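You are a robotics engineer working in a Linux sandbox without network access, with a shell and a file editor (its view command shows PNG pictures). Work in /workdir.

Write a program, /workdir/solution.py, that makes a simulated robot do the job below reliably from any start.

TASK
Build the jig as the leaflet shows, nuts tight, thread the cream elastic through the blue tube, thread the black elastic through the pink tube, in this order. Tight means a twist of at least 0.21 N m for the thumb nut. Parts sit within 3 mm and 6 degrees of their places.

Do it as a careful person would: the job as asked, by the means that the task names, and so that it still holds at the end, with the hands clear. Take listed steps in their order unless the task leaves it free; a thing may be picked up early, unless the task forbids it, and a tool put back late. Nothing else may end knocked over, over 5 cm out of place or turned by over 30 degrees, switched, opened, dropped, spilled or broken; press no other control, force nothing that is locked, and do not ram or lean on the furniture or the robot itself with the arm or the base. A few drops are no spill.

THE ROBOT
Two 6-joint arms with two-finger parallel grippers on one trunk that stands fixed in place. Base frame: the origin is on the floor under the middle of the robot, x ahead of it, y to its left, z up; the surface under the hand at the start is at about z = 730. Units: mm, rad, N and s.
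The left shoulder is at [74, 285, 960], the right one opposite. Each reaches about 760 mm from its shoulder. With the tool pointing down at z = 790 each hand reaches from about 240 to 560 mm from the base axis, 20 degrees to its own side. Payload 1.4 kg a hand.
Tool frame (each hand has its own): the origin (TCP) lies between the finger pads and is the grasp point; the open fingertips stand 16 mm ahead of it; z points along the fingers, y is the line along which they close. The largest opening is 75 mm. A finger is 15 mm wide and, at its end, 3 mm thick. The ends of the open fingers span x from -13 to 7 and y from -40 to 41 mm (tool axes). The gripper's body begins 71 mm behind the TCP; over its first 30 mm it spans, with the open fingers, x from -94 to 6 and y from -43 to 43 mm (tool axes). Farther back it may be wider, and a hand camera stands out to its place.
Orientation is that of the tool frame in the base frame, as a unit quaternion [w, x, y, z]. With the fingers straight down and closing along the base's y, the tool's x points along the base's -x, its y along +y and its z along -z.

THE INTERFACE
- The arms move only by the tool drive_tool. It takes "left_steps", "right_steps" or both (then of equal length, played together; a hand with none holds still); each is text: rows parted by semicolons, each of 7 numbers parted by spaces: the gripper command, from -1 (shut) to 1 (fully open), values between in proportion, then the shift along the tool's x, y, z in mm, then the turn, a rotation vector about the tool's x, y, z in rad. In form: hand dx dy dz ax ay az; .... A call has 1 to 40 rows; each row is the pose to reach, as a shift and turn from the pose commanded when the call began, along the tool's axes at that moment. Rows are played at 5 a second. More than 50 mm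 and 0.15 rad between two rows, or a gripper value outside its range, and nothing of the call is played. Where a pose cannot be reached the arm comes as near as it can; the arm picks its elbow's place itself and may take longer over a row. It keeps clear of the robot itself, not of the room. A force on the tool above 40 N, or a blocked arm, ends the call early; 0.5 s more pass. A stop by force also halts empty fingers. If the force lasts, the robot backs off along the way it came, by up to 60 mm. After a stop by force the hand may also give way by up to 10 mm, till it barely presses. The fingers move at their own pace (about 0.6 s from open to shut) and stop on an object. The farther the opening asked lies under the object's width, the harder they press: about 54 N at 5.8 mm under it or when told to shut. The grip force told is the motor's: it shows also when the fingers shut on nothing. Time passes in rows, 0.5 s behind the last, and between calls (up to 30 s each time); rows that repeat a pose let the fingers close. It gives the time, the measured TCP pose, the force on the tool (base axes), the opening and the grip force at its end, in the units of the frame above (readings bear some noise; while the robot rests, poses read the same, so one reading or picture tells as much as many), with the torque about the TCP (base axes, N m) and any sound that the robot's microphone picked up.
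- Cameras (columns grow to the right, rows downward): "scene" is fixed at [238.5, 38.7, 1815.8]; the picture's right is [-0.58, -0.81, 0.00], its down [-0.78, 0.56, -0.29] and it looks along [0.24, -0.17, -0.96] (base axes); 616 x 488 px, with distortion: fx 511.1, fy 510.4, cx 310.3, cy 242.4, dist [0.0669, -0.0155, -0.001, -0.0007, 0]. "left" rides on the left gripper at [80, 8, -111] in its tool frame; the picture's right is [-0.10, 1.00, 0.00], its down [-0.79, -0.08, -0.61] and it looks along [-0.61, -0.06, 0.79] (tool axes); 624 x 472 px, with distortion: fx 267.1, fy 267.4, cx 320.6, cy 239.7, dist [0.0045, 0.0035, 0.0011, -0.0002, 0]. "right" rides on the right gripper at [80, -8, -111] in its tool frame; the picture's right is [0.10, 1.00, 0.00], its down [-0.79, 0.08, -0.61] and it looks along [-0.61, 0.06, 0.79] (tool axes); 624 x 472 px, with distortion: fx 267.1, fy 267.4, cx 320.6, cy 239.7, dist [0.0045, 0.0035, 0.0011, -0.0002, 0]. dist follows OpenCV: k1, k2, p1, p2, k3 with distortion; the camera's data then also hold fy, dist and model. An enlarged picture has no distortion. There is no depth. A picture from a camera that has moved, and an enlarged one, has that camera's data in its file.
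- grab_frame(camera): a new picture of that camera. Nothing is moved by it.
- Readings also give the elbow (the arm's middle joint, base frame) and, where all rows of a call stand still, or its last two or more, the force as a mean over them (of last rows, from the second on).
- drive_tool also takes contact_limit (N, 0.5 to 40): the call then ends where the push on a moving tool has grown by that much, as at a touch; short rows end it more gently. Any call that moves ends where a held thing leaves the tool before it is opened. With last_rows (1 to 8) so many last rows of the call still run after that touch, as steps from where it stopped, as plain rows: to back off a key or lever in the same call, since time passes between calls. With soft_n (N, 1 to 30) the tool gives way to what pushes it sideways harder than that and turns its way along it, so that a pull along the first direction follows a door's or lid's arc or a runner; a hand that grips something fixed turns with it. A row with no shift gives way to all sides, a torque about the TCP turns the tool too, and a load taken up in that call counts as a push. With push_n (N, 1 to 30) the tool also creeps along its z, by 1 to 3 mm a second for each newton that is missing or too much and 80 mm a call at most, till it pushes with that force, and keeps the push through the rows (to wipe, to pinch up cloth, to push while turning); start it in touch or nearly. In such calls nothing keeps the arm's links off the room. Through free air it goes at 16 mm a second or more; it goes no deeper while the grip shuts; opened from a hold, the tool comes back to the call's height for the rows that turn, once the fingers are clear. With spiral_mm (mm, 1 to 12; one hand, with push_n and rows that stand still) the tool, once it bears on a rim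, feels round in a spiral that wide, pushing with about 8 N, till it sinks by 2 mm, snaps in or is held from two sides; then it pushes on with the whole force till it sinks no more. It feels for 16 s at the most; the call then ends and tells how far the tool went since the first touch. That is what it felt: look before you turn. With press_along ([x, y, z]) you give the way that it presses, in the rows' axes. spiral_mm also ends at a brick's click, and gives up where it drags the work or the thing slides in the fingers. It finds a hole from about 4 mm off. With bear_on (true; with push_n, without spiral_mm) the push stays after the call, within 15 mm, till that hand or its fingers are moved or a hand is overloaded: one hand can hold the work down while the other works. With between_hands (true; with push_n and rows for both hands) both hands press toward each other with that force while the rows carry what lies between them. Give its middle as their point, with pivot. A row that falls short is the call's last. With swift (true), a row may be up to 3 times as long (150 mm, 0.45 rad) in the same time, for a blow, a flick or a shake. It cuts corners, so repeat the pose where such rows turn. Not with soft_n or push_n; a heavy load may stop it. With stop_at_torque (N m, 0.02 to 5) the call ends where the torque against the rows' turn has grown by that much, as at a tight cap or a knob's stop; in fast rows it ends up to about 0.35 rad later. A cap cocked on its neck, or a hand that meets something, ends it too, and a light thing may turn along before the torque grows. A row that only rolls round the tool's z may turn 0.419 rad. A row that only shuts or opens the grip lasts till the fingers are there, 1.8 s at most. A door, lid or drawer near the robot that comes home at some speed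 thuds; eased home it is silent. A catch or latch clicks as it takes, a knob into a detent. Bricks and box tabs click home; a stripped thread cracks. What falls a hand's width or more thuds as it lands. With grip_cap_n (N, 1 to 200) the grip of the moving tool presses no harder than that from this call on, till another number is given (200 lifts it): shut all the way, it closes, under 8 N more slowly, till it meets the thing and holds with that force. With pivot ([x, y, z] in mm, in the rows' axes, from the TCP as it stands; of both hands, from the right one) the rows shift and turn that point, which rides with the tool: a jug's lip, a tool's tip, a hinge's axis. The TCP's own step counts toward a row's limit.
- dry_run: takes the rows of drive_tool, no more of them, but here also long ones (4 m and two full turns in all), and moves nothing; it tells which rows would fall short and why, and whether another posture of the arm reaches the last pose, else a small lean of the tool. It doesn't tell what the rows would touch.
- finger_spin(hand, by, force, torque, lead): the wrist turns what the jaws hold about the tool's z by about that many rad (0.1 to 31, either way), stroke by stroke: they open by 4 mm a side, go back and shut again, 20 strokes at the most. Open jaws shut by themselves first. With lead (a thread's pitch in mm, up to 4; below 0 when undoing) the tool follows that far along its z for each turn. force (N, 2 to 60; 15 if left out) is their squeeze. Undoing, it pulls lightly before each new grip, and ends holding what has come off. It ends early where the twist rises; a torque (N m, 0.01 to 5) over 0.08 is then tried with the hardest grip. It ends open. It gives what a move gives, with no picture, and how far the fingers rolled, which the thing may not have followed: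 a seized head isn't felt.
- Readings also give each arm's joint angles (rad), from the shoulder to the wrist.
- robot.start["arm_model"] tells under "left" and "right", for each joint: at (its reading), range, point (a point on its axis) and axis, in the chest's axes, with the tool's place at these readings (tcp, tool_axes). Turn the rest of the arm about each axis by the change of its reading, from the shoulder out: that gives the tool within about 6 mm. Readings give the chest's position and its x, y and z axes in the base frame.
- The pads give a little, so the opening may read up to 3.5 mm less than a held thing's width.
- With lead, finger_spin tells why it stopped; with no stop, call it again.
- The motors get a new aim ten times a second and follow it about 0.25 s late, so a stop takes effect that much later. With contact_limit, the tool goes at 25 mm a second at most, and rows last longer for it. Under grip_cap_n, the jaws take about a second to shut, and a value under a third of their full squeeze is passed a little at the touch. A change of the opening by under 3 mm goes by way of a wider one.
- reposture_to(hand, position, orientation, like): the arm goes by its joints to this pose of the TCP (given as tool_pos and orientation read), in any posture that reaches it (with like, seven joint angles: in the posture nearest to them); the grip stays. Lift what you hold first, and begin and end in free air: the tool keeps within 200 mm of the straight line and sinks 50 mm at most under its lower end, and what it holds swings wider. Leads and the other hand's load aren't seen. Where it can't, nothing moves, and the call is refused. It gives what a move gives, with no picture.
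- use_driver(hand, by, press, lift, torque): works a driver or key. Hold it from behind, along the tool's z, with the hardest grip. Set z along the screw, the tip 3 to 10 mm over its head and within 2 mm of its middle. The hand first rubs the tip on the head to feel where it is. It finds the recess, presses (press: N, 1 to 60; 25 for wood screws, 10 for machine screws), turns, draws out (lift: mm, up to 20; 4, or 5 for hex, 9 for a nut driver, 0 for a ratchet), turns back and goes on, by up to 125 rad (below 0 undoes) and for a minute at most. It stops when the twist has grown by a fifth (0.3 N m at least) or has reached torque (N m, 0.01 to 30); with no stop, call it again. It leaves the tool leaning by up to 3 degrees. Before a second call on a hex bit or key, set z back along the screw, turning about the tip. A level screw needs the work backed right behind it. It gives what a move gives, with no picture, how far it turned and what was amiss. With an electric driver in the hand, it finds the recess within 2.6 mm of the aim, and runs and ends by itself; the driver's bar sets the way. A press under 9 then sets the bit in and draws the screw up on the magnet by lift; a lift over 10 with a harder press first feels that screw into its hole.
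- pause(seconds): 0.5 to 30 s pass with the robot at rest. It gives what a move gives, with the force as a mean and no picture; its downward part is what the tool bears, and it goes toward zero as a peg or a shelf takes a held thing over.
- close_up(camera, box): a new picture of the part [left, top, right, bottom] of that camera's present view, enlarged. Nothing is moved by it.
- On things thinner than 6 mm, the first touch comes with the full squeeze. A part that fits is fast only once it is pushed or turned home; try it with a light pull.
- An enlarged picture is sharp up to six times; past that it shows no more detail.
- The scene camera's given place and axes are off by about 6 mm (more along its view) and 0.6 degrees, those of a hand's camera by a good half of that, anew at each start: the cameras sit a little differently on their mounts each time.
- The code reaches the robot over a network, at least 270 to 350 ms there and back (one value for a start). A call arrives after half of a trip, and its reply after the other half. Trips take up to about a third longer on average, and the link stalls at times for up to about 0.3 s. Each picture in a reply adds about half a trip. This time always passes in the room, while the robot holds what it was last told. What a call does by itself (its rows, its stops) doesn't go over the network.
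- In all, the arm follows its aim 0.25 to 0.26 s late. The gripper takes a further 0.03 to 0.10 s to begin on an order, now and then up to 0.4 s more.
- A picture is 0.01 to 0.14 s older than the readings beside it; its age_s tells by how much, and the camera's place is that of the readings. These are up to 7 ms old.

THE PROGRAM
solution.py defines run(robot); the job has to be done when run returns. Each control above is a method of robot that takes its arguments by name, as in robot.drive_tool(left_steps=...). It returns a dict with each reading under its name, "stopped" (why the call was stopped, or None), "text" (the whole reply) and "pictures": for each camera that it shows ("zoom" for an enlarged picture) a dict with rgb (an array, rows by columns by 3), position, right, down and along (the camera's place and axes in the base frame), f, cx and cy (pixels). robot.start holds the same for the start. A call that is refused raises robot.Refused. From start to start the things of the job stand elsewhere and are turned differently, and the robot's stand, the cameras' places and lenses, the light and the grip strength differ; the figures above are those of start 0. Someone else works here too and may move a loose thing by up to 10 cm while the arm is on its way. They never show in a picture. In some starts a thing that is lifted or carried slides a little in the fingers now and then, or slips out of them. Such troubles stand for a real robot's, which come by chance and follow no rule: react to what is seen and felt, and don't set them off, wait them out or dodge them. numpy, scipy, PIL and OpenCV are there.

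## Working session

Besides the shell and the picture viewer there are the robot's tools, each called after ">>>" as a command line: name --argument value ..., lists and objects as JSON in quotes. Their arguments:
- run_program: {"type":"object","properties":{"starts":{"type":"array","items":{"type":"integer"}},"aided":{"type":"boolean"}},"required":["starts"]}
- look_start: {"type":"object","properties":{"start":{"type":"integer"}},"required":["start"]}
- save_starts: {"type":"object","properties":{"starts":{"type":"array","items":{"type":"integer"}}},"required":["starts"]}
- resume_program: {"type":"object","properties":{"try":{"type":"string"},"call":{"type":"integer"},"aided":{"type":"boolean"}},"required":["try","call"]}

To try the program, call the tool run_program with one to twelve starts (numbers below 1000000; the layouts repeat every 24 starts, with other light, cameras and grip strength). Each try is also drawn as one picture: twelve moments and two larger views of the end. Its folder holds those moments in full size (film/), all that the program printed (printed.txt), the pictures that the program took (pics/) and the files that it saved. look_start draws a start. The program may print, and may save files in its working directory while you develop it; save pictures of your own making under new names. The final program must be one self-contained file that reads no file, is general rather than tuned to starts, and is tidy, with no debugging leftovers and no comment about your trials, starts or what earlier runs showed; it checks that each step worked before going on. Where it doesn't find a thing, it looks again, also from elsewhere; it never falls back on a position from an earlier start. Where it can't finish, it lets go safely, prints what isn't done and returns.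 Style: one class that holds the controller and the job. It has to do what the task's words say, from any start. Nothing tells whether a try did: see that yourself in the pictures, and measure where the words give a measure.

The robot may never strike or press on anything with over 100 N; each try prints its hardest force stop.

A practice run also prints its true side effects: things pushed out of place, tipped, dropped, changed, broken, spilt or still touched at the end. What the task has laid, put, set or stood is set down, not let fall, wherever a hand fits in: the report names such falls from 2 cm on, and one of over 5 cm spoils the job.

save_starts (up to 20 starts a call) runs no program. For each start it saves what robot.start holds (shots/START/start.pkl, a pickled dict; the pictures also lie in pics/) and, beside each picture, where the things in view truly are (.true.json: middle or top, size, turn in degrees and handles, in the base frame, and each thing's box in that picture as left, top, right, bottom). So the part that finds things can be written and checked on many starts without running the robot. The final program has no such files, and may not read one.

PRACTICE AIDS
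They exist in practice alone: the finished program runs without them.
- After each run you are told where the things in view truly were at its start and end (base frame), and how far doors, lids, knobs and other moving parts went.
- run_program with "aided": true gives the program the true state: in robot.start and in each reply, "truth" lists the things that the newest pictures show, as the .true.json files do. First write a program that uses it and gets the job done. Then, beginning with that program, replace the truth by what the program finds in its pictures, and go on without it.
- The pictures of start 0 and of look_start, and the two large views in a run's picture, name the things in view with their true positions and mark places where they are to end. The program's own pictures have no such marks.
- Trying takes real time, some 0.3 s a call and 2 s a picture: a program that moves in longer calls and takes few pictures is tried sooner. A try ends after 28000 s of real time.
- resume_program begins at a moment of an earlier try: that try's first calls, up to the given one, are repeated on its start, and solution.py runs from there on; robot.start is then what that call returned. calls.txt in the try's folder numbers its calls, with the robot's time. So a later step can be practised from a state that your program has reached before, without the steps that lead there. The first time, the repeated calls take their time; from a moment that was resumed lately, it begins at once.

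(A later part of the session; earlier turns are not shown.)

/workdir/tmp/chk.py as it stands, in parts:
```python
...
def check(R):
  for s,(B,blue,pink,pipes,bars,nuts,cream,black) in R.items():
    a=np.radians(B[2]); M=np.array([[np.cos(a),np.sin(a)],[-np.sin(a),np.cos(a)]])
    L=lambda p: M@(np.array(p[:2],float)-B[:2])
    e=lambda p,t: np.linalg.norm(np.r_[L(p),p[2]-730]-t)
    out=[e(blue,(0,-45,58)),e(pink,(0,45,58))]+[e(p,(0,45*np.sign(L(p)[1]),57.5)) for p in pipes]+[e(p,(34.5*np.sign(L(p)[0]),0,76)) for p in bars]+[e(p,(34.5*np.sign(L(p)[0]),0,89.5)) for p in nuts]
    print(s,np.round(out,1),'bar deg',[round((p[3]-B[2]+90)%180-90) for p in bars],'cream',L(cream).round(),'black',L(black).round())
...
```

>>> run_program --starts '[132,133,134,159,136,137,138,139,140,141,142,143]'

```text
start 132: the program ran to its end; ended at 1370 s after 587 calls; force stops 0; side effects: none; picture: runs/048_start132/film.png
truly, at the start (base frame, mm): jig base middle [573.0, -130.0, 782.0], turned -79.0 degrees; bunched blue tube middle [355.0, -310.0, 754.0], turned -33.0 degrees; guide pipe middle [492.0, -274.0, 774.0], turned -64.0 degrees; clamp bar middle [569.0, -602.0, 736.0], turned -153.0 degrees; bunched pink tube middle [430.0, -162.0, 754.0], turned 43.0 degrees; guide pipe middle [592.0, -364.0, 774.0], turned 19.0 degrees; clamp bar middle [423.0, -599.0, 736.0], turned 116.0 degrees; thumb nut middle [640.0, -416.0, 738.0], turned -45.0 degrees; thumb nut middle [678.0, -258.0, 738.0], turned 148.0 degrees; cream elastic middle [421.0, 263.0, 732.0]; blue tube top [355.0, -310.0, 754.0], turned -33.0 degrees; black elastic middle [627.0, 242.0, 732.0]; pink tube top [430.0, -162.0, 754.0], turned 43.0 degrees; bodkin middle [413.0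, 124.0, 732.0], turned -84.0 degrees; bodkin middle [587.0, 109.0, 732.0], turned -97.0 degrees
truly, at the end (base frame, mm): jig base middle [432.0, -127.0, 782.0], turned 92.0 degrees; bunched blue tube middle [477.0, -123.0, 787.0], turned 2.0 degrees; guide pipe middle [477.0, -124.0, 787.0], turned 2.0 degrees; clamp bar middle [434.0, -161.0, 805.0], turned -87.0 degrees; bunched pink tube middle [387.0, -127.0, 787.0], turned 2.0 degrees; guide pipe middle [387.0, -128.0, 787.0], turned 2.0 degrees; clamp bar middle [429.0, -93.0, 805.0], turned 93.0 degrees; thumb nut middle [430.0, -92.0, 819.0], turned 65.0 degrees; thumb nut middle [433.0, -161.0, 819.0], turned 22.0 degrees; cream elastic middle [480.0, -120.0, 763.0]; blue tube top [477.0, -123.0, 787.0], turned 2.0 degrees; black elastic middle [392.0, -124.0, 764.0]; pink tube top [387.0, -127.0, 787.0], turned 2.0 degrees; bodkin middle [400.0, -301.0, 742.0], turned -87.0 degrees; bodkin middle [488.0, -297.0, 744.0], turned -88.0 degrees
The jig is built and threaded.

start 133: the program ran to its end; ended at 1306 s after 572 calls; force stops 0; side effects: none; picture: runs/048_start133/film.png
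truly, at the start (base frame, mm): jig base middle [474.0, -227.0, 782.0], turned 102.0 degrees; bunched blue tube middle [733.0, -291.0, 754.0], turned 136.0 degrees; guide pipe middle [670.0, -451.0, 774.0], turned -175.0 degrees; clamp bar middle [389.0, -402.0, 736.0], turned 175.0 degrees; bunched pink tube middle [464.0, -354.0, 754.0], turned -137.0 degrees; guide pipe middle [293.0, -398.0, 774.0], turned 30.0 degrees; clamp bar middle [547.0, -402.0, 736.0], turned 11.0 degrees; thumb nut middle [525.0, -553.0, 738.0], turned -68.0 degrees; thumb nut middle [417.0, -540.0, 738.0], turned -31.0 degrees; cream elastic middle [390.0, 205.0, 733.0]; black elastic middle [386.0, 247.0, 690.0]; pink tube top [464.0, -354.0, 754.0], turned -137.0 degrees; bodkin middle [361.0, 75.0, 732.0], turned -105.0 degrees; bodkin middle [451.0, 113.0, 739.0], turned -57.0 degrees; kettle middle [-164.0, -770.0, 974.0], turned 180.0 degrees
truly, at the end (base frame, mm): jig base middle [408.0, -207.0, 782.0], turned 95.0 degrees; bunched blue tube middle [452.0, -201.0, 787.0], turned 5.0 degrees; guide pipe middle [363.0, -210.0, 787.0], turned -175.0 degrees; clamp bar middle [404.0, -172.0, 805.0], turned -84.0 degrees; bunched pink tube middle [363.0, -209.0, 787.0], turned -175.0 degrees; guide pipe middle [452.0, -202.0, 787.0], turned 5.0 degrees; clamp bar middle [410.0, -242.0, 805.0], turned 96.0 degrees; thumb nut middle [411.0, -241.0, 819.0], turned 60.0 degrees; thumb nut middle [405.0, -173.0, 819.0], turned 153.0 degrees; cream elastic middle [455.0, -197.0, 763.0]; blue tube top [452.0, -201.0, 787.0], turned 5.0 degrees; black elastic middle [367.0, -204.0, 764.0]; pink tube top [363.0, -209.0, 787.0], turned -175.0 degrees; bodkin middle [382.0, -381.0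, 743.0], turned -85.0 degrees; bodkin middle [470.0, -374.0, 743.0], turned -85.0 degrees
The jig is built and threaded.

start 134: the program ran to its end; ended at 1242 s after 516 calls; force stops 0; side effects: none; picture: runs/048_start134/film.png
truly, at the start (base frame, mm): jig base middle [587.0, -184.0, 782.0], turned -93.0 degrees; bunched blue tube middle [395.0, -78.0, 754.0], turned -107.0 degrees; guide pipe middle [575.0, -389.0, 774.0], turned 38.0 degrees; clamp bar middle [440.0, -369.0, 736.0], turned 155.0 degrees; bunched pink tube middle [688.0, -472.0, 754.0], turned 56.0 degrees; guide pipe middle [709.0, -269.0, 774.0], turned -101.0 degrees; clamp bar middle [437.0, -541.0, 736.0], turned -107.0 degrees; thumb nut middle [369.0, -172.0, 738.0], turned 139.0 degrees; thumb nut middle [352.0, -343.0, 738.0], turned 37.0 degrees; cream elastic middle [508.0, 280.0, 731.0]; blue tube top [395.0, -78.0, 754.0], turned -107.0 degrees; black elastic middle [521.0, 228.0, 735.0]; pink tube top [688.0, -472.0, 754.0], turned 56.0 degrees; bodkin middle [433.0, 162.0, 732.0], turned -110.0 degrees; bodkin middle [567.0, 118.0, 732.0], turned -65.0 degrees
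truly, at the end (base frame, mm): jig base middle [397.0, -213.0, 782.0], turned -82.0 degrees; bunched blue tube middle [352.0, -220.0, 788.0], turned -172.0 degrees; guide pipe middle [353.0, -220.0, 787.0], turned 8.0 degrees; clamp bar middle [401.0, -248.0, 805.0], turned -82.0 degrees; bunched pink tube middle [442.0, -209.0, 788.0], turned 8.0 degrees; guide pipe middle [442.0, -207.0, 787.0], turned 8.0 degrees; clamp bar middle [393.0, -179.0, 805.0], turned -82.0 degrees; thumb nut middle [392.0, -179.0, 819.0], turned -19.0 degrees; thumb nut middle [402.0, -247.0, 819.0], turned -117.0 degrees; cream elastic middle [357.0, -215.0, 763.0]; blue tube top [352.0, -220.0, 788.0], turned -172.0 degrees; black elastic middle [441.0, -201.0, 763.0]; pink tube top [442.0, -209.0, 788.0], turned 8.0 degrees; bodkin middle [381.0, -390.0, 742.0], turned -82.0 degrees; bodkin middle [467.0, -375.0, 742.0], turned -82.0 degrees
The jig is built and threaded.

start 159: the program ran to its end; ended at 1350 s after 596 calls; force stops 0; side effects: none; picture: runs/048_start159/film.png
truly, at the start (base frame, mm): jig base middle [493.0, 392.0, 782.0], turned -24.0 degrees; bunched blue tube middle [521.0, 223.0, 754.0], turned -97.0 degrees; guide pipe middle [679.0, 132.0, 774.0], turned -159.0 degrees; clamp bar middle [771.0, 339.0, 736.0], turned -151.0 degrees; bunched pink tube middle [435.0, 153.0, 754.0], turned -162.0 degrees; guide pipe middle [513.0, -20.0, 774.0], turned 16.0 degrees; clamp bar middle [590.0, 137.0, 736.0], turned -52.0 degrees; thumb nut middle [352.0, 325.0, 738.0], turned -25.0 degrees; thumb nut middle [658.0, -15.0, 738.0], turned -92.0 degrees; blue tube top [521.0, 223.0, 754.0], turned -97.0 degrees; black elastic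 middle [176.0, 556.0, 732.0]; pink tube top [435.0, 153.0, 754.0], turned -162.0 degrees; kettle switch middle [308.0, -503.0, 898.0], turned to 0.0 degrees (shut 0.0, open 14.0); kettle middle [394.0, -554.0, 974.0], turned -135.0 degrees; kettle base middle [416.0, -532.0, 871.0], turned -135.0 degrees; bodkin middle [186.0, 428.0, 743.0], turned -42.0 degrees
truly, at the end (base frame, mm): jig base middle [418.0, 292.0, 782.0], turned -62.0 degrees; bunched blue tube middle [380.0, 270.0, 788.0], turned 28.0 degrees; guide pipe middle [459.0, 312.0, 787.0], turned -153.0 degrees; clamp bar middle [402.0, 322.0, 805.0], turned -62.0 degrees; bunched pink tube middle [459.0, 311.0, 788.0], turned -152.0 degrees; guide pipe middle [379.0, 270.0, 787.0], turned -152.0 degrees; clamp bar middle [435.0, 260.0, 805.0], turned -61.0 degrees; thumb nut middle [434.0, 261.0, 819.0], turned -144.0 degrees; thumb nut middle [402.0, 323.0, 819.0], turned 92.0 degrees; cream elastic middle [380.0, 274.0, 762.0]; blue tube top [380.0, 270.0, 788.0], turned 28.0 degrees; black elastic middle [455.0, 308.0, 763.0]; pink tube top [459.0, 311.0, 788.0], turned -152.0 degrees; kettle middle [394.0, -554.0, 974.0], turned -135.0 degrees; kettle base middle [416.0, -532.0, 871.0], turned -135.0 degrees
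truly, parts that move: kettle switch turns from 0 (shut) to 14 (open) degrees: 0 at the start, 0 to 0 on the way, 0 at the end
The jig is built and threaded.

start 136: the program ran to its end; ended at 1286 s after 545 calls; force stops 0; side effects: none; picture: runs/048_start136/film.png
truly, at the start (base frame, mm): jig base middle [517.0, -145.0, 782.0], turned 81.0 degrees; bunched blue tube middle [370.0, -202.0, 754.0], turned -12.0 degrees; guide pipe middle [662.0, -467.0, 774.0], turned 4.0 degrees; clamp bar middle [521.0, -430.0, 736.0], turned -83.0 degrees; bunched pink tube middle [386.0, -398.0, 754.0], turned -26.0 degrees; guide pipe middle [672.0, -375.0, 774.0], turned -177.0 degrees; clamp bar middle [746.0, -324.0, 736.0], turned 8.0 degrees; thumb nut middle [671.0, -274.0, 738.0], turned 176.0 degrees; thumb nut middle [435.0, -324.0, 738.0], turned -32.0 degrees; cream elastic middle [490.0, 204.0, 736.0]; blue tube top [370.0, -202.0, 754.0], turned -12.0 degrees; black elastic middle [514.0, 229.0, 735.0]; pink tube top [386.0, -398.0, 754.0], turned -26.0 degrees; bodkin middle [452.0, 80.0, 744.0], turned -93.0 degrees; bodkin middle [525.0, 160.0, 740.0], turned -73.0 degrees; kettle lid middle [-86.0, -721.0, 1075.0], turned to -0.0 degrees (shut 0.0, open 82.0)
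truly, at the end (base frame, mm): jig base middle [433.0, -175.0, 782.0], turned 85.0 degrees; bunched blue tube middle [478.0, -178.0, 787.0], turned 175.0 degrees; guide pipe middle [388.0, -171.0, 787.0], turned -5.0 degrees; clamp bar middle [436.0, -140.0, 805.0], turned -94.0 degrees; bunched pink tube middle [388.0, -169.0, 788.0], turned -5.0 degrees; guide pipe middle [478.0, -177.0, 787.0], turned 175.0 degrees; clamp bar middle [430.0, -209.0, 805.0], turned 85.0 degrees; thumb nut middle [430.0, -209.0, 819.0], turned -90.0 degrees; thumb nut middle [436.0, -140.0, 819.0], turned 144.0 degrees; cream elastic middle [482.0, -173.0, 764.0]; blue tube top [478.0, -178.0, 787.0], turned 175.0 degrees; black elastic middle [389.0, -166.0, 763.0]; pink tube top [388.0, -169.0, 788.0], turned -5.0 degrees; bodkin middle [375.0, -342.0, 740.0], turned -95.0 degrees; bodkin middle [468.0, -351.0, 746.0], turned -95.0 degrees
truly, parts that move: kettle lid turns from 0 (shut) to 82 (open) degrees: -0 at the start, -0 to -0 on the way, -0 at the end
The jig is built and threaded.

start 137: the program ran to its end; ended at 1252 s after 550 calls; force stops 0; side effects: none; picture: runs/048_start137/film.png
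truly, at the start (base frame, mm): jig base middle [554.0, -179.0, 782.0], turned 72.0 degrees; bunched blue tube middle [311.0, -397.0, 754.0], turned -144.0 degrees; guide pipe middle [498.0, -468.0, 774.0], turned 85.0 degrees; clamp bar middle [534.0, -392.0, 736.0], turned -103.0 degrees; bunched pink tube middle [403.0, -195.0, 754.0], turned 129.0 degrees; guide pipe middle [481.0, -545.0, 774.0], turned -130.0 degrees; clamp bar middle [494.0, -623.0, 736.0], turned -59.0 degrees; thumb nut middle [429.0, -400.0, 738.0], turned -43.0 degrees; thumb nut middle [546.0, -307.0, 738.0], turned -86.0 degrees; cream elastic middle [406.0, 293.0, 726.0]; blue tube top [311.0, -397.0, 754.0], turned -144.0 degrees; black elastic middle [628.0, 241.0, 732.0]; pink tube top [403.0, -195.0, 754.0], turned 129.0 degrees; bodkin middle [427.0, 158.0, 740.0], turned -73.0 degrees; bodkin middle [582.0, 110.0, 732.0], turned -100.0 degrees
truly, at the end (base frame, mm): jig base middle [430.0, -140.0, 782.0], turned 97.0 degrees; bunched blue tube middle [474.0, -133.0, 787.0], turned -173.0 degrees; guide pipe middle [474.0, -134.0, 787.0], turned 7.0 degrees; clamp bar middle [426.0, -107.0, 805.0], turned -83.0 degrees; bunched pink tube middle [385.0, -144.0, 787.0], turned -173.0 degrees; guide pipe middle [385.0, -145.0, 787.0], turned -173.0 degrees; clamp bar middle [433.0, -174.0, 805.0], turned -83.0 degrees; thumb nut middle [426.0, -106.0, 819.0], turned 116.0 degrees; thumb nut middle [434.0, -175.0, 819.0], turned 46.0 degrees; cream elastic middle [477.0, -129.0, 764.0]; blue tube top [474.0, -133.0, 787.0], turned -173.0 degrees; black elastic middle [390.0, -141.0, 764.0]; pink tube top [385.0, -144.0, 787.0], turned -173.0 degrees; bodkin middle [410.0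, -318.0, 742.0], turned -84.0 degrees; bodkin middle [503.0, -307.0, 747.0], turned -83.0 degrees
The jig is built and threaded.

start 138: the program ran to its end; ended at 1554 s after 672 calls; force stops 0; side effects: none; picture: runs/048_start138/film.png
truly, at the start (base frame, mm): jig base middle [554.0, -183.0, 782.0], turned -134.0 degrees; bunched blue tube middle [332.0, -557.0, 754.0], turned -31.0 degrees; guide pipe middle [522.0, -543.0, 774.0], turned -159.0 degrees; clamp bar middle [361.0, -129.0, 736.0], turned -55.0 degrees; bunched pink tube middle [413.0, -473.0, 754.0], turned 160.0 degrees; guide pipe middle [387.0, -398.0, 774.0], turned -140.0 degrees; clamp bar middle [671.0, -389.0, 736.0], turned 12.0 degrees; thumb nut middle [422.0, -632.0, 738.0], turned -127.0 degrees; thumb nut middle [421.0, -347.0, 738.0], turned -170.0 degrees; cream elastic middle [450.0, 242.0, 726.0]; blue tube top [332.0, -557.0, 754.0], turned -31.0 degrees; black elastic middle [445.0, 203.0, 732.0]; bodkin middle [396.0, 118.0, 739.0], turned -106.0 degrees; bodkin middle [462.0, 77.0, 742.0], turned -74.0 degrees
truly, at the end (base frame, mm): jig base middle [364.0, -195.0, 782.0], turned -76.0 degrees; bunched blue tube middle [321.0, -208.0, 788.0], turned -166.0 degrees; guide pipe middle [408.0, -186.0, 787.0], turned -166.0 degrees; clamp bar middle [371.0, -230.0, 805.0], turned -76.0 degrees; bunched pink tube middle [408.0, -186.0, 788.0], turned 14.0 degrees; guide pipe middle [321.0, -208.0, 787.0], turned -166.0 degrees; clamp bar middle [355.0, -163.0, 805.0], turned 104.0 degrees; thumb nut middle [356.0, -162.0, 819.0], turned 27.0 degrees; thumb nut middle [372.0, -229.0, 819.0], turned -8.0 degrees; cream elastic middle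 [314.0, -32.0, 740.0]; blue tube top [321.0, -208.0, 788.0], turned -166.0 degrees; black elastic middle [432.0, 196.0, 732.0]; pink tube top [408.0, -186.0, 788.0], turned 14.0 degrees; bodkin middle [320.0, -199.0, 780.0], turned -76.0 degrees
the clamp bar slipped out of the fingers
the cream elastic's bodkin doesn't stand out of the pipe
the cream elastic's bodkin doesn't stand out of the pipe
the cream elastic's bodkin doesn't stand out of the pipe
the cream elastic's bodkin can't be reached
the cream elastic's bodkin can't be reached
the cream elastic's bodkin can't be reached
Not done: thread the cream elastic, thread the black elastic.

start 139: the program ran to its end; ended at 1347 s after 562 calls; force stops 0; side effects: none; picture: runs/048_start139/film.png
truly, at the start (base frame, mm): jig base middle [497.0, -210.0, 782.0], turned -172.0 degrees; bunched blue tube middle [501.0, -361.0, 754.0], turned 149.0 degrees; guide pipe middle [623.0, -326.0, 774.0], turned 110.0 degrees; clamp bar middle [443.0, -502.0, 736.0], turned -68.0 degrees; bunched pink tube middle [287.0, -447.0, 754.0], turned 122.0 degrees; guide pipe middle [337.0, -336.0, 774.0], turned 109.0 degrees; clamp bar middle [713.0, -462.0, 736.0], turned 83.0 degrees; thumb nut middle [426.0, -420.0, 738.0], turned -115.0 degrees; thumb nut middle [499.0, -625.0, 738.0], turned 28.0 degrees; cream elastic middle [392.0, 204.0, 732.0]; blue tube top [501.0, -361.0, 754.0], turned 149.0 degrees; black elastic middle [531.0, 120.0, 732.0]; pink tube top [287.0, -447.0, 754.0], turned 122.0 degrees; bodkin middle [356.0, 69.0, 732.0], turned -95.0 degrees; bodkin middle [523.0, -19.0, 732.0], turned -84.0 degrees; kettle base middle [-132.0, -770.0, 871.0], turned 180.0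 degrees
truly, at the end (base frame, mm): jig base middle [425.0, -148.0, 782.0], turned 96.0 degrees; bunched blue tube middle [469.0, -142.0, 787.0], turned -174.0 degrees; guide pipe middle [380.0, -152.0, 787.0], turned 6.0 degrees; clamp bar middle [420.0, -114.0, 805.0], turned -84.0 degrees; bunched pink tube middle [379.0, -151.0, 788.0], turned 6.0 degrees; guide pipe middle [469.0, -143.0, 787.0], turned 6.0 degrees; clamp bar middle [428.0, -182.0, 805.0], turned 96.0 degrees; thumb nut middle [421.0, -113.0, 819.0], turned 55.0 degrees; thumb nut middle [428.0, -182.0, 819.0], turned -100.0 degrees; cream elastic middle [472.0, -133.0, 765.0]; blue tube top [469.0, -142.0, 787.0], turned -174.0 degrees; black elastic middle [382.0, -145.0, 764.0]; pink tube top [379.0, -151.0, 788.0], turned 6.0 degrees; bodkin middle [400.0, -321.0, 741.0], turned -85.0 degrees; bodkin middle [488.0, -311.0, 742.0], turned -84.0 degrees
truly, parts that move: kettle lid turns from 0 (shut) to 82 (open) degrees: -0 at the start, -0 to -0 on the way, -0 at the end
The jig is built and threaded.

start 140: the program ran to its end; ended at 1222 s after 523 calls; force stops 0; side effects: none; picture: runs/048_start140/film.png
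truly, at the start (base frame, mm): jig base middle [570.0, -112.0, 782.0], turned 104.0 degrees; bunched blue tube middle [374.0, -147.0, 754.0], turned -109.0 degrees; guide pipe middle [616.0, -415.0, 774.0], turned 28.0 degrees; clamp bar middle [411.0, -442.0, 736.0], turned -88.0 degrees; bunched pink tube middle [565.0, -351.0, 754.0], turned 64.0 degrees; guide pipe middle [550.0, -578.0, 774.0], turned -163.0 degrees; clamp bar middle [660.0, -268.0, 736.0], turned -144.0 degrees; thumb nut middle [443.0, -305.0, 738.0], turned 131.0 degrees; thumb nut middle [422.0, -240.0, 738.0], turned 57.0 degrees; cream elastic middle [451.0, 215.0, 732.0]; blue tube top [374.0, -147.0, 754.0], turned -109.0 degrees; black elastic middle [613.0, 246.0, 732.0]; pink tube top [565.0, -351.0, 754.0], turned 64.0 degrees; bodkin middle [419.0, 80.0, 734.0], turned -92.0 degrees; bodkin middle [559.0, 118.0, 732.0], turned -103.0 degrees
truly, at the end (base frame, mm): jig base middle [436.0, -132.0, 782.0], turned 94.0 degrees; bunched blue tube middle [480.0, -127.0, 788.0], turned -176.0 degrees; guide pipe middle [391.0, -134.0, 787.0], turned 4.0 degrees; clamp bar middle [433.0, -98.0, 805.0], turned -86.0 degrees; bunched pink tube middle [391.0, -135.0, 787.0], turned 4.0 degrees; guide pipe middle [480.0, -128.0, 787.0], turned -176.0 degrees; clamp bar middle [439.0, -166.0, 805.0], turned -86.0 degrees; thumb nut middle [438.0, -167.0, 819.0], turned -55.0 degrees; thumb nut middle [433.0, -98.0, 819.0], turned -39.0 degrees; cream elastic middle [483.0, -124.0, 764.0]; blue tube top [480.0, -127.0, 788.0], turned -176.0 degrees; black elastic middle [395.0, -130.0, 763.0]; pink tube top [391.0, -135.0, 787.0], turned 4.0 degrees; bodkin middle [404.0, -306.0,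 740.0], turned -85.0 degrees; bodkin middle [493.0, -300.0, 739.0], turned -86.0 degrees
The jig is built and threaded.

start 141: the program ran to its end; ended at 1395 s after 600 calls; force stops 0; side effects: none; picture: runs/048_start141/film.png
truly, at the start (base frame, mm): jig base middle [627.0, -135.0, 782.0], turned 177.0 degrees; bunched blue tube middle [569.0, -351.0, 754.0], turned 75.0 degrees; guide pipe middle [631.0, -538.0, 774.0], turned -178.0 degrees; clamp bar middle [566.0, -450.0, 736.0], turned -85.0 degrees; bunched pink tube middle [374.0, -194.0, 754.0], turned -23.0 degrees; guide pipe middle [637.0, -324.0, 774.0], turned 20.0 degrees; clamp bar middle [448.0, -497.0, 736.0], turned 153.0 degrees; thumb nut middle [508.0, -255.0, 738.0], turned -162.0 degrees; thumb nut middle [550.0, -594.0, 738.0], turned -71.0 degrees; cream elastic middle [437.0, 147.0, 733.0]; blue tube top [569.0, -351.0, 754.0], turned 75.0 degrees; black elastic middle [455.0, 197.0, 732.0]; pink tube top [374.0, -194.0, 754.0], turned -23.0 degrees; bodkin middle [429.0, 9.0, 744.0], turned -84.0 degrees; bodkin middle [503.0, 71.0, 743.0], turned -62.0 degrees
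truly, at the end (base frame, mm): jig base middle [428.0, -169.0, 782.0], turned 100.0 degrees; bunched blue tube middle [473.0, -159.0, 788.0], turned 10.0 degrees; guide pipe middle [383.0, -174.0, 787.0], turned -170.0 degrees; clamp bar middle [433.0, -203.0, 805.0], turned -80.0 degrees; bunched pink tube middle [383.0, -175.0, 788.0], turned -170.0 degrees; guide pipe middle [472.0, -160.0, 787.0], turned 10.0 degrees; clamp bar middle [422.0, -135.0, 805.0], turned -80.0 degrees; thumb nut middle [422.0, -134.0, 819.0], turned 42.0 degrees; thumb nut middle [434.0, -203.0, 819.0], turned -170.0 degrees; cream elastic middle [473.0, -156.0, 763.0]; blue tube top [473.0, -159.0, 788.0], turned 10.0 degrees; black elastic middle [388.0, -175.0, 763.0]; pink tube top [383.0, -175.0, 788.0], turned -170.0 degrees; bodkin middle [417.0, -344.0, 732.0], turned -79.0 degrees; bodkin middle [502.0, -329.0, 740.0], turned -81.0 degrees
The jig is built and threaded.

start 142: the program ran to its end; ended at 1325 s after 557 calls; force stops 0; side effects: none; picture: runs/048_start142/film.png
truly, at the start (base frame, mm): jig base middle [534.0, -188.0, 782.0], turned -143.0 degrees; bunched blue tube middle [766.0, -324.0, 754.0], turned -170.0 degrees; guide pipe middle [496.0, -514.0, 774.0], turned -53.0 degrees; clamp bar middle [305.0, -184.0, 736.0], turned 56.0 degrees; bunched pink tube middle [314.0, -348.0, 754.0], turned -76.0 degrees; guide pipe middle [425.0, -469.0, 774.0], turned -81.0 degrees; clamp bar middle [398.0, -232.0, 736.0], turned -8.0 degrees; thumb nut middle [562.0, -443.0, 738.0], turned -108.0 degrees; thumb nut middle [370.0, -526.0, 738.0], turned -154.0 degrees; cream elastic middle [437.0, 235.0, 730.0]; blue tube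 top [766.0, -324.0, 754.0], turned -170.0 degrees; black elastic middle [612.0, 169.0, 732.0]; pink tube top [314.0, -348.0, 754.0], turned -76.0 degrees; bodkin middle [389.0, 105.0, 740.0], turned -105.0 degrees; bodkin middle [534.0, 55.0, 732.0], turned -115.0 degrees
truly, at the end (base frame, mm): jig base middle [454.0, -171.0, 782.0], turned 96.0 degrees; bunched blue tube middle [499.0, -165.0, 787.0], turned 6.0 degrees; guide pipe middle [409.0, -175.0, 787.0], turned 6.0 degrees; clamp bar middle [458.0, -206.0, 805.0], turned 97.0 degrees; bunched pink tube middle [409.0, -174.0, 787.0], turned -174.0 degrees; guide pipe middle [499.0, -165.0, 787.0], turned -174.0 degrees; clamp bar middle [449.0, -137.0, 805.0], turned 96.0 degrees; thumb nut middle [458.0, -206.0, 819.0], turned 19.0 degrees; thumb nut middle [450.0, -137.0, 819.0], turned 40.0 degrees; cream elastic middle [502.0, -156.0, 763.0]; blue tube top [499.0, -165.0, 787.0], turned 6.0 degrees; black elastic middle [414.0, -172.0, 764.0]; pink tube top [409.0, -174.0, 787.0], turned -174.0 degrees; bodkin middle [430.0, -347.0, 740.0], turned -84.0 degrees; bodkin middle [521.0, -332.0, 745.0], turned -83.0 degrees
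The jig is built and threaded.

start 143: the program ran to its end; ended at 1308 s after 588 calls; force stops 0; side effects: none; picture: runs/048_start143/film.png
truly, at the start (base frame, mm): jig base middle [434.0, -223.0, 782.0], turned 92.0 degrees; bunched blue tube middle [336.0, -492.0, 754.0], turned -141.0 degrees; guide pipe middle [525.0, -374.0, 774.0], turned 106.0 degrees; clamp bar middle [667.0, -437.0, 736.0], turned 139.0 degrees; bunched pink tube middle [585.0, -579.0, 754.0], turned 119.0 degrees; guide pipe middle [472.0, -565.0, 774.0], turned 108.0 degrees; clamp bar middle [421.0, -556.0, 736.0], turned 175.0 degrees; thumb nut middle [375.0, -328.0, 738.0], turned -41.0 degrees; thumb nut middle [353.0, -419.0, 738.0], turned 123.0 degrees; cream elastic middle [399.0, 235.0, 730.0]; blue tube top [336.0, -492.0, 754.0], turned -141.0 degrees; black elastic middle [514.0, 167.0, 732.0]; pink tube top [585.0, -579.0, 754.0], turned 119.0 degrees; bodkin middle [383.0, 98.0, 741.0], turned -88.0 degrees; bodkin middle [532.0, 30.0, 732.0], turned -73.0 degrees
truly, at the end (base frame, mm): jig base middle [387.0, -212.0, 782.0], turned 93.0 degrees; bunched blue tube middle [431.0, -208.0, 788.0], turned -177.0 degrees; guide pipe middle [431.0, -210.0, 787.0], turned 3.0 degrees; clamp bar middle [388.0, -247.0, 805.0], turned 93.0 degrees; bunched pink tube middle [341.0, -213.0, 788.0], turned 3.0 degrees; guide pipe middle [342.0, -214.0, 787.0], turned -177.0 degrees; clamp bar middle [384.0, -179.0, 805.0], turned -87.0 degrees; thumb nut middle [385.0, -178.0, 819.0], turned -170.0 degrees; thumb nut middle [389.0, -247.0, 819.0], turned -81.0 degrees; cream elastic middle [435.0, -205.0, 763.0]; blue tube top [431.0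, -208.0, 788.0], turned -177.0 degrees; black elastic middle [346.0, -210.0, 763.0]; pink tube top [341.0, -213.0, 788.0], turned 3.0 degrees; bodkin middle [356.0, -387.0, 742.0], turned -87.0 degrees; bodkin middle [442.0, -382.0, 741.0], turned -87.0 degrees
the blue tube didn't go into its trough
The jig is built and threaded.
```

```bash
cd /workdir; cat > tmp/chk48.py <<'E'
import sys; sys.path.insert(0,'/workdir/tmp')
from chk import check
R={
132:((432,-127,92),(477,-123,787),(387,-127,787),[(477,-124,787),(387,-128,787)],[(434,-161,805,-87),(429,-93,805,93)],[(430,-92,819),(433,-161,819)],(480,-120),(392,-124)),
133:((408,-207,95),(452,-201,787),(363,-209,787),[(363,-210,787),(452,-202,787)],[(404,-172,805,-84),(410,-242,805,96)],[(411,-241,819),(405,-173,819)],(455,-197),(367,-204)),
134:((397,-213,-82),(352,-220,788),(442,-209,788),[(353,-220,787),(442,-207,787)],[(401,-248,805,-82),(393,-179,805,-82)],[(392,-179,819),(402,-247,819)],(357,-215),(441,-201)),
159:((418,292,-62),(380,270,788),(459,311,788),[(459,312,787),(379,270,787)],[(402,322,805,-62),(435,260,805,-61)],[(434,261,819),(402,323,819)],(380,274),(455,308)),
136:((433,-175,85),(478,-178,787),(388,-169,788),[(388,-171,787),(478,-177,787)],[(436,-140,805,-94),(430,-209,805,85)],[(430,-209,819),(436,-140,819)],(482,-173),(389,-166)),
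137:((430,-140,97),(474,-133,787),(385,-144,787),[(474,-134,787),(385,-145,787)],[(426,-107,805,-83),(433,-174,805,-83)],[(426,-106,819),(434,-175,819)],(477,-129),(390,-141)),
138:((364,-195,-76),(321,-208,788),(408,-186,788),[(408,-186,787),(321,-208,787)],[(371,-230,805,-76),(355,-163,805,104)],[(356,-162,819),(372,-229,819)],(314,-32),(432,196)),
139:((425,-148,96),(469,-142,787),(379,-151,788),[(380,-152,787),(469,-143,787)],[(420,-114,805,-84),(428,-182,805,96)],[(421,-113,819),(428,-182,819)],(472,-133),(382,-145)),
140:((436,-132,94),(480,-127,788),(391,-135,787),[(391,-134,787),(480,-128,787)],[(433,-98,805,-86),(439,-166,805,-86)],[(438,-167,819),(433,-98,819)],(483,-124),(395,-130)),
141:((428,-169,100),(473,-159,788),(383,-175,788),[(383,-174,787),(472,-160,787)],[(433,-203,805,-80),(422,-135,805,-80)],[(422,-134,819),(434,-203,819)],(473,-156),(388,-175)),
142:((454,-171,96),(499,-165,787),(409,-174,787),[(409,-175,787),(499,-165,787)],[(458,-206,805,97),(449,-137,805,96)],[(458,-206,819),(450,-137,819)],(502,-156),(414,-172)),
143:((387,-212,93),(431,-208,788),(341,-213,788),[(431,-210,787),(342,-214,787)],[(388,-247,805,93),(384,-179,805,-87)],[(385,-178,819),(389,-247,819)],(435,-205),(346,-210)),
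}
check(R)
E
python3 tmp/chk48.py; cat runs/048_start138/printed.txt; cat dev/thread.py
```

```text
132 [2.6 1.9 1.5 0.8 1.4 2.1 1.1 0.7] bar deg [1, 1] cream [  5. -48.] black [ 4. 40.]
133 [2.5 2.2 1.1 1.4 1.5 1.6 0.6 0.6] bar deg [1, 1] cream [  6. -48.] black [ 7. 41.]
134 [0.9 2.3 1.1 0.7 1.5 1.3 0.6 0.6] bar deg [0, 0] cream [ -4. -40.] black [-6. 45.]
159 [1.9 2.5 1.8 1.2 1.1 2.  0.8 0.8] bar deg [0, 1] cream [ -2. -42.] black [ 3. 40.]
136 [1.4 2.1 0.5 2.  1.2 1.1 0.6 0.8] bar deg [1, 0] cream [  6. -49.] black [ 5. 45.]
137 [1.9 1.8 1.  0.8 1.6 1.6 0.6 0.9] bar deg [0, 0] cream [  5. -48.] black [ 4. 40.]
138 [2.2 1.9 2.  2.3 2.3 1.9 0.8 0.8] bar deg [0, 0] cream [-170.   -9.] black [-363.  161.]
139 [1.8 2.1 0.9 1.  1.7 1.2 0.9 0.8] bar deg [0, 0] cream [ 10. -48.] black [ 7. 42.]
140 [2.1 1.  1.2 1.3 1.2 1.2 0.9 0.9] bar deg [0, 0] cream [  5. -47.] black [ 5. 41.]
141 [2.3 1.9 2.9 1.3 1.4 1.  1.1 0.5] bar deg [0, 0] cream [  5. -47.] black [ 1. 40.]
142 [1.7 2.  0.9 1.4 1.3 1.7 0.9 0.7] bar deg [1, 0] cream [ 10. -49.] black [ 3. 40.]
143 [1.9 1.7 1.1 0.6 1.4 2.1 0.7 0.8] bar deg [0, 0] cream [  4. -48.] black [ 4. 41.]
the clamp bar slipped out of the fingers
the cream elastic's bodkin doesn't stand out of the pipe
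the cream elastic's bodkin doesn't stand out of the pipe
the cream elastic's bodkin doesn't stand out of the pipe
the cream elastic's bodkin can't be reached
the cream elastic's bodkin can't be reached
the cream elastic's bodkin can't be reached
Not done: thread the cream elastic, thread the black elastic.

    # ------------------------------------------------------------ taking a bodkin

    def spot_bodkin(self, hand, kind, area):
        """Look that area of the table over for a bodkin. Gives it as a part, roughly placed."""
        for attempt in range(3):
            views, found = self.scan(hand, area, *SCAN_SHIFTS[attempt]), []
            for view in views:
                spots = view.on_level(np.argwhere(view.own >= 0)[:, ::-1], TABLE + 5).reshape(*view.own.shape, 3)
                region = view.within(spots, (220, 720), (-670, 370))
                streak = find_streak(view, kind, region, view.cam[2, 3] - TABLE + 30)
                if streak is not None:
                    tip, rear = sorted(view.on_level(streak[0], TABLE + 5), key=lambda p: p @ self.frame[:3, 1])
                    T = pose(rz(azimuth(tip - rear)), (tip + rear) / 2)
                    found.append((abs(np.linalg.norm(tip - rear) - 150), T))
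            short, T = min(found, key=lambda f: f[0], default=(np.inf, None))
            if short < (25, 60, 110)[attempt]:
                self.parts = [p for p in self.parts if p.kind != kind] + [Part(kind, T)]
                self.map_table(views, area)
                return self.parts[-1]
        raise Trouble("the " + NAMES[kind] + " wasn't found")

    def blank_nuts(self, view, frame):
        for nut in self.of_kind("nut"):
            view.own |= view.silhouette(nut.shape, inv(frame) @ nut.T, 4)

    def streak_of(self, view, part, T, leeway, frame=np.eye(4)):
        """The bodkin's streak near T, in a view that is posed in that frame."""
        if part.kind == "yellow":
            self.blank_nuts(view, frame)
        depths = apply(inv(view.cam) @ T, [[75, 0, 0], [-75, 0, 0]])[:, 2]
        return find_streak(view, part.kind, view.silhouette(part.shape, T, leeway), np.maximum(depths, 80))

    def measure_bodkin(self, hand, part):
        """Fix a lying bodkin's pose from aside and from above. Gives the last view, or None."""
        sightings, ahead, others = [], 0.5, self.things(part)
        for steep in (0.7, 1.35):
            sides = [azimuth(part.T[:3, 0]) + s * np.pi / 2 for s in (-1, 1)]
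            toward = min(sides, key=lambda a: heading(a) @ heading(bearing(hand, part.T[:3, 3])[0]))
            self.viewpoint(hand, apply(part.T, [[-75, 0, 0], [75, 0, 0]]), 230, toward, steep)
            view = self.look(hand, apply(part.T, part.shape.corners), 45)
            streak = self.streak_of(view, part, part.T, 45)
            if streak is None:
                return None
            sightings.append((view, streak[0]))
            part.T, misfit = fit_bodkin(sightings, part.T, [30, 30, 8, 0.1, 0.4], 0, others, 1.5)
            ahead += tip_ahead(view, part.kind, part.T, streak)
            say("bodkin", part.T, np.degrees([azimuth(part.T[:3, 0]), part.T[2, 0]]), "misfit", misfit, "slimmer", ahead)
        low = -75 * np.sign(part.T[2, 0])
        heights = apply(part.T, [[low, 0, 0], [-low, 0, 0]])[:, 2] - TABLE
        if heights[0] < 8.5:
            flat = heights[1] < 10.5
            T = pose(rz(azimuth(part.T[:3, 0])), part.T[:3, 3]) if flat else part.T
            T = moved(T, (TABLE + 2.5 - apply(T, [low, 0, 0])[2]) * UP)
            part.T = fit_bodkin(sightings, T, [30, 30, 0.01, 1e-4 if flat else 0.1, 0.4], low, others, 1.5)[0]
        if ahead < 0:
            part.T = part.T @ pose(rz(np.pi))
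        return view if misfit < 4 else None

    def bodkin_grasp(self, hand, part, view, places, tilts, turns=(0.0,)):
        """The best way to pinch the bodkin with the fingertips' corners, at one of these places along it and
        with the camera toward its rear, turned by one of turns: tool pose and opening, or None."""
        T, points, ranked = part.T, self.obstacles(hand, part), []
        pitch, wood, bare = np.arcsin(T[2, 0]), view.colour("wood"), view.colour("table")
        for place, place_cost in places:
            touch = apply(T, [place, 0, 0])
            touch[2] = max(TABLE - 1.5, touch[2] - 8.5)
            for turn in turns:
                skew = abs(wrap(turn, np.pi))
                for opening in np.array([26, 17]) + 25 * skew:
                    for tilt in tilts:
                        R = hand_frame(azimuth(T[:3, 0]) + np.pi + turn,
                                       np.clip(tilt - pitch * np.cos(turn), -0.85, 0.3))
                        G = pose(R, touch - R @ [7 * (tilt < -0.1), 0, 16])
                        reach = min(self.slack(hand, moved(G, z * UP)) for z in (0, 45))
                        if reach < 0.06:
                            continue
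                        feet = np.array([touch + x * heading(azimuth(R[:, 0])) + s * y * R[:, 1]
                                         for x in np.arange(-13, 12, 3.0) for s in (-1, 1)
                                         for y in np.arange(opening / 2 - 2, opening / 2 + 9, 2.0)])
                        uv = view.project(np.column_stack([feet[:, :2], np.full(len(feet), TABLE + 8)]))
                        blocked = (view.at(wood, uv) > 0.5).mean() * (touch[2] < TABLE + 14)
                        cost = place_cost + 100 * blocked + 12 * (view.at(bare, uv) < 0.3).mean() + 4 * skew
                        if blocked < 0.05:
                            cost += (opening < 20) - 20 * min(reach, self.leeway(hand, G), 0.25)
                            ranked.append((cost, G, opening))
        for _, G, opening in sorted(ranked, key=lambda r: r[0]):
            if min(self.clearance(hand, moved(G, z * UP), points, opening, TABLE - 20) for z in (0, 20, 40)) > 4:
                return G, opening
        return None

    def pinch(self, hand, part, grasp):
        """Take the bodkin up, once a look from over the grasp shows it still there. Out of a pipe it is drawn back."""
        G, self.opening[hand] = grasp
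        before = part.T
        self.travel(hand, moved(G, 42 * UP), hold=3)
        view = self.look(hand, apply(part.T, part.shape.corners), 15)
        streak = self.streak_of(view, part, part.T, 14)
        if streak is None:
            return False
        part.T, misfit = fit_bodkin([(view, streak[0])], part.T, [3, 6, 0.5, 0.002, 0.05], -75, self.things(part), 1.5)
        say("pinch", untwist(inv(before) @ part.T) * [1, 1, 1, 57, 57, 57], "misfit", misfit)
        if misfit > 5 or gap(before, part.T)[0] > 12:
            return False
        G = pose(G[:3, :3], np.r_[apply(part.T @ inv(before), G[:3, 3])[:2], G[2, 3]])
        tips = [apply(inv(self.lane(y)) @ part.T, [75, 0, 0]) for y in (-LANE_Y, LANE_Y)]
        depth = max(tip[0] + 58 if np.hypot(*tip[1:]) < 18 else 0 for tip in tips)
        return self.close_on(hand, part, G, -depth * part.T[:3, 0] if depth > 0 else 30 * UP)

    def handy_spot(self, hand, part):
        """A bare spot near by for the held bodkin, turned as far as may be to how the left hand takes it. Or None."""
        points, ranked = self.obstacles(hand), []
        low = apply(inv(self.in_hand[hand]), [0, 0, 16])[2]
        for x in range(300, 680, 20):
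            for y in range(-40, 220, 20):
                spot = apply(self.frame, [x, y, TABLE + max(2.5, -low)])
                for yaw in np.radians(np.arange(-180, 180, 20)) if 290 < spot[0] < 530 else ():
                    T = pose(rz(yaw), spot)
                    line = apply(T, [(s, 0, 0) for s in range(-90, 80, 15)])
                    room, askew = min(self.room_at(line).min(), 30), max(abs(wrap(yaw + np.radians(70))) - 0.55, 0)
                    if room >= 15:
                        cost = 0.1 * gap(T, part.T)[0] + 10 * gap(T, part.T)[1] - room
                        cost += 15 * sum(gap(T, earlier)[0] < 40 for earlier in self.laid)
                        if askew:
                            cost += 40 + 30 * askew + 0.3 * max(bearing(hand, T[:3, 3])[1] - 420, 0)
                        ranked.append((cost, askew, T, line))
        for _, askew, T, line in sorted(ranked, key=lambda r: r[0]):
            G, again = T @ inv(self.in_hand[hand]), T @ pose(hand_frame(np.pi, -0.75), [-70, 0, 15])
            if (min(self.slack(hand, G), self.slack(hand, moved(G, 40 * UP))) > 0.06
                    and (askew or self.slack(hand, again) > 0.25) and self.spare(line, part).min() > 25
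                    and self.clearance(hand, G, points, 30, TABLE - 20) > 8):
                self.laid.append(T)
                return T
        return None

    def take_bodkin(self, kind, tilt):
        """Take the bodkin by its rear end with the left hand, so that it lies level when the hand has that tilt."""
        hand = "left"
        if self.held[hand]:
            self.put_down(hand)
        part = (self.of_kind(kind) or [None])[0]
        for _ in range(10):
            part = part or self.spot_bodkin(hand, kind, "bodkins")
            view = self.measure_bodkin(hand, part)
            if view is None:
                part = None
                continue
            grasp = self.bodkin_grasp(hand, part, view, [(-63, 0), (-66, 1), (-60, 1)], [tilt], (0, -0.15, 0.15))
            if grasp is not None:
                if self.pinch(hand, part, grasp):
                    return part
                continue
            turns = [a + b for a in (0, np.pi) for b in (0, -0.3, 0.3, -0.6, 0.6, -0.9, 0.9)]
            grasp = self.bodkin_grasp(hand, part, view, [(x, abs(x + 20) / 40) for x in range(-65, 56, 15)],
                                      [0, -0.3, -0.6, -0.85, 0.3], turns)
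            if grasp is None:
                if not self.rake(hand, part):
                    raise Trouble("the " + NAMES[kind] + " can't be reached")
                part = None
            elif self.pinch(hand, part, grasp):
                self.put_down(hand)
        raise Trouble("the " + NAMES[kind] + " couldn't be taken up")

    # ------------------------------------------------------------ threading

    def lane(self, y):
        """The middle of a pipe, with x along it the way that the bodkin goes."""
        B = self.cal.base()
        return B @ pose(rz(exit_side(B)), [0, y, AXIS_Z])

    def lane_view(self, hand, y, points, steep=None):
        """That camera's view of the jig and these points, posed in the lane's axes by the base itself.
        Without steep, from where the hand is."""
        L = self.lane(y)
        points = np.vstack([apply(self.cal.base(), SHAPES["base"].corners), apply(L, points)])
        if steep is not None:
            along, across = apply(inv(L), points)[:, 0], apply(inv(L), self.cal.base()[:3, 3])[1]
            target = apply(L, [(along.min() + along.max()) / 2, across, -15])
            toward = azimuth(self.cal.base()[:3, 0]) + robot_side(self.cal.base())
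            self.viewpoint(hand, target, max(250, np.ptp(along)), toward, steep)
        view = self.look(hand, points, 22)
        base = self.base_in(view, 0.3)
        if base is None:
            self.look_at_base(hand)
            raise Trouble("the jig wasn't seen where it had been")
        view.cam = inv(base @ inv(self.cal.base()) @ self.lane(y)) @ view.cam
        return view

    def watch_bodkin(self, hand, part, y, guess, spread, steeps, ends):
        """The bodkin's pose in the lane's axes, by its tip or by both ends, or None where it isn't seen."""
        jig = [(self.jig(), inv(self.lane(y)) @ self.cal.base())]
        shown = [[85, 0, 0], [-85 if ends > 1 or guess[0, 3] > 0 else -15, 0, 0]]
        sightings = []
        for steep in steeps:
            view = self.lane_view(hand, y, apply(guess, shown), steep)
            ahead = guess @ pose(None, [40 * (0 < guess[0, 3] < 60), 0, 0])
            streak = self.streak_of(view, part, ahead, 4 * spread[1] + 4, self.lane(y))
            if streak is None:
                return None
            sightings.append((view, streak[0]))
        T, misfit = fit_bodkin(sightings, guess, spread, 60, jig, 0.5, ends)
        say("watch", apply(T, [75, 0, 0]), np.degrees([azimuth(T[:3, 0]), T[2, 0]]), "was", apply(guess, [75, 0, 0]), "misfit", misfit)
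        return T if misfit < 3 else None

    def aim_bodkin(self, part, y):
        """Bring the held bodkin onto the pipe's axis, its tip just short of the mouth, guided by the right camera."""
        hand = "left"
        self.travel(hand, self.lane(y) @ pose(None, [-150, 0, 8]) @ inv(self.in_hand[hand]))
        wanted, spread, steeps = pose(None, [-130, 0, 0]), [8, 6, 8, 0.08, 0.04], (1.3, 0.55)
        for _ in range(5):
            self.check_hold(hand)
            guess = inv(self.lane(y)) @ self.tool(hand) @ self.in_hand[hand]
            seen = self.watch_bodkin("right", part, y, guess, spread, steeps, 1)
            if seen is None and len(steeps) > 1:
                break
            if seen is not None:
                self.in_hand[hand] = inv(self.tool(hand)) @ self.lane(y) @ seen
                off = np.linalg.norm(apply(seen, [[75, 0, 0], [0, 0, 0]])[:, 1:], axis=1)
                if off[0] < 3 and off[1] < 4:
                    return
            if seen is None or len(steeps) == 1 and gap(seen, guess)[0] > 4:
                spread, steeps = [8, 6, 8, 0.08, 0.04], (1.3, 0.55)
                continue
            G = self.lane(y) @ wanted @ inv(self.in_hand[hand])
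            self.line(hand, G, step=10, hold=3)
            axis, point = self.lane(y)[:3, 0], apply(self.in_hand[hand], [50, 0, 0])
            self.settle(hand, G, point=point, weights=np.eye(3) - 0.8 * np.outer(axis, axis))
            spread, steeps = [3, 2, 3, 0.03, 0.01], (None,)
        raise Trouble("the " + NAMES[part.kind] + " couldn't be aimed at the pipe")

    def push_bodkin(self, y):
        """Push the aimed bodkin along the pipe. Where it catches, it is drawn back: False."""
        hand = "left"
        L, points = self.lane(y), self.obstacles(hand)
        start = (inv(L) @ self.tool(hand) @ self.in_hand[hand])[0, 3]
        way = [L @ pose(None, [x, 0, -1.5]) @ inv(self.in_hand[hand]) for x in np.arange(start, 12, 2.0)]
        way = [G for G in way if hand_distance(apply(inv(G), points), self.width(hand)).min() > 2]
        first = [way[1], way[1]]
        for leg in np.array_split(way, 5):
            done, first = self.follow(hand, first + list(leg[::-4][::-1]), hold=3), []
            self.check_hold(hand)
            short = (leg[-1][:3, 3] - self.tool(hand)[:3, 3]) @ L[:3, 0]
            say("pushed", inv(L) @ self.tool(hand) @ self.in_hand[hand], "short", short, np.array(self.reply["left_contact_force"]))
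            if not done or short > 9:
                self.line(hand, moved(way[0], -15 * L[:3, 0]))
                return False
        return True

    def feed(self, kind, y):
        """Push the bodkin into the pipe with the left hand till its tip stands out at the far end."""
        hand = "left"
        self.park("right")
        tilt = max((-0.68, -0.62, -0.74, -0.8), key=lambda t: min(
            0.25, *(self.slack(hand, self.lane(y) @ pose(hand_frame(np.pi, t), [x, 0, 10])) for x in (-225, -60))))
        part = self.take_bodkin(kind, tilt)
        for _ in range(3):
            self.aim_bodkin(part, y)
            self.park("right", 0.1, 290, 960)
            if self.push_bodkin(y):
                self.nod(hand, 4)
                self.let_go(hand, 22, 45 * UP - 45 * self.lane(y)[:3, 0])
                return self.fed.add(kind)
        raise Trouble("the " + NAMES[kind] + " didn't go into the pipe")

    def drawing_grasps(self, hand, part, y):
        """Ways to take a bodkin that stands out of the pipe at y; it costs where a pull would end short."""
        seen, grasps = inv(self.lane(y)) @ part.T, []
        along = self.lane(y) if seen[0, 3] < 80 else part.T
        for farther in (0, 3, 6, 9, 20):
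            place = max(57 - seen[0, 3], -20 if self.pull == LONG_PULL else -55) + farther
            for tilt in (0.1, 0, -0.1, -0.2, -0.35, -0.5) if place < 60 or not farther else ():
                R = hand_frame(azimuth(-along[:3, 0]), tilt - np.arcsin(along[2, 0]))
                G = pose(R, apply(part.T, [place, 0, 0]) - R @ [0, 0, 9])
                G = moved(G, max(TABLE + 15 - G[2, 3], 0) * UP)
                way = self.pull_way(hand, y, seen, inv(G) @ part.T)
                if len(way) > 2:
                    grasps.append((G, 23, 10 * abs(tilt) + 0.5 * farther + 0.3 * (DRAWN - way[-1][0, 3])))
        return grasps

    def pull_way(self, hand, y, seen, grip):
        """The bodkin's poses in the lane's axes, out of the pipe and down on the table, as far as the arm reaches."""
        low = max(-apply(inv(grip), [0, 0, 16])[2], 0)
        way = [pose(None, [x, 0, -3]) for x in np.arange(seen[0, 3] + 8, 135, 14.0)]
        way += straight(way[-1] if way else seen, pose(None, [DRAWN, 0, low - AXIS_Z]), 12)
        reached = [self.slack(hand, self.lane(y) @ moved(T, 8 * UP) @ inv(grip)) > 0.04 for T in way]
        return way if all(reached) else [T for T in way[:reached.index(False)] if T[0, 3] < 95]

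    def draw(self, part, y):
        """Take the bodkin where it stands out, draw the elastic through and lay the bodkin down."""
        hand = self.builder
        for steeps in ((1.2, 0.55), (1.2, 0.55), (1.2, 0.55), (1.35, 0.85)) * 2:
            guess = inv(self.lane(y)) @ part.T
            inside = guess[0, 3] < 40
            if inside:
                guess = pose(None, [guess[0, 3], 0, -7])
            spread = [20, 2, 1.5, 0.02, 0.02] if inside else [40, 10, 15, 0.25, 0.2]
            seen = self.watch_bodkin(hand, part, y, guess, spread, steeps, 1 if inside else 2)
            if inside and (seen is None or seen[0, 3] < -8):
                self.fed.remove(part.kind)
                raise Trouble("the " + NAMES[part.kind] + " doesn't stand out of the pipe")
            if seen is None:
                part = self.spot_bodkin(hand, part.kind, "kit")
                continue
            part.T = self.lane(y) @ seen
            if seen[0, 3] > DRAWN - 25:
                return
            choice = self.best_grasp(hand, self.drawing_grasps(hand, part, y), self.obstacles(hand, part), 60)
            if choice is None or choice[0] < 1:
                raise Trouble("the " + NAMES[part.kind] + " can't be reached")
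            _, G, self.opening[hand] = choice
            grip = inv(self.lane(y)) @ G
            self.travel(hand, moved(G, 60 * UP), hold=3)
            view = self.lane_view(hand, y, apply(seen, [[85, 0, 0]]))
            L = level(self.cal.camera(hand, view.joints) @ inv(view.cam), self.lane(y))
            part.T = L @ seen
            if self.close_on(hand, part, L @ grip, 2 * UP):
                way = self.pull_way(hand, y, seen, self.in_hand[hand])
                self.follow(hand, [L @ T @ inv(self.in_hand[hand]) for T in way], touching=True, hold=3)
                self.check_hold(hand)
                self.let_go(hand, 26, 60 * UP)
        raise Trouble("the " + NAMES[part.kind] + " couldn't be drawn through")

    def thread(self, y):
        """Thread the elastic that belongs there through the lane at y, and see that it hangs out of both ends."""
        hand, other, kind = self.builder, OTHER[self.builder], THREADS[y]
        if not self.calibrated[other]:
            self.park(hand)
            self.calibrate(other)
            if other == "left":
                self.find_tips(other)
        if kind not in self.fed:
            self.feed(kind, y)
        self.park(other)
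        self.draw(self.of_kind(kind)[0], y)
        mouths = [pose(rz(turn), 44 * heading(turn) - 2 * UP) for turn in (0, np.pi)]
        for steep in (1.3, 1.0, 0.7):
            view = self.lane_view(hand, y, [[-130, 0, -58], [130, 0, -58]], steep)
            self.blank_nuts(view, self.lane(y))
            say("strands", *[strand_across(view, kind, T, range(16, 46, 4), 0.65)[-3] for T in mouths])
            mouths = [T for T in mouths if strand_across(view, kind, T, range(16, 46, 4), 0.65)[-3] < 0.35]
            if not mouths:
                return
        raise Trouble("the elastic isn't seen at both ends of its pipe")
```

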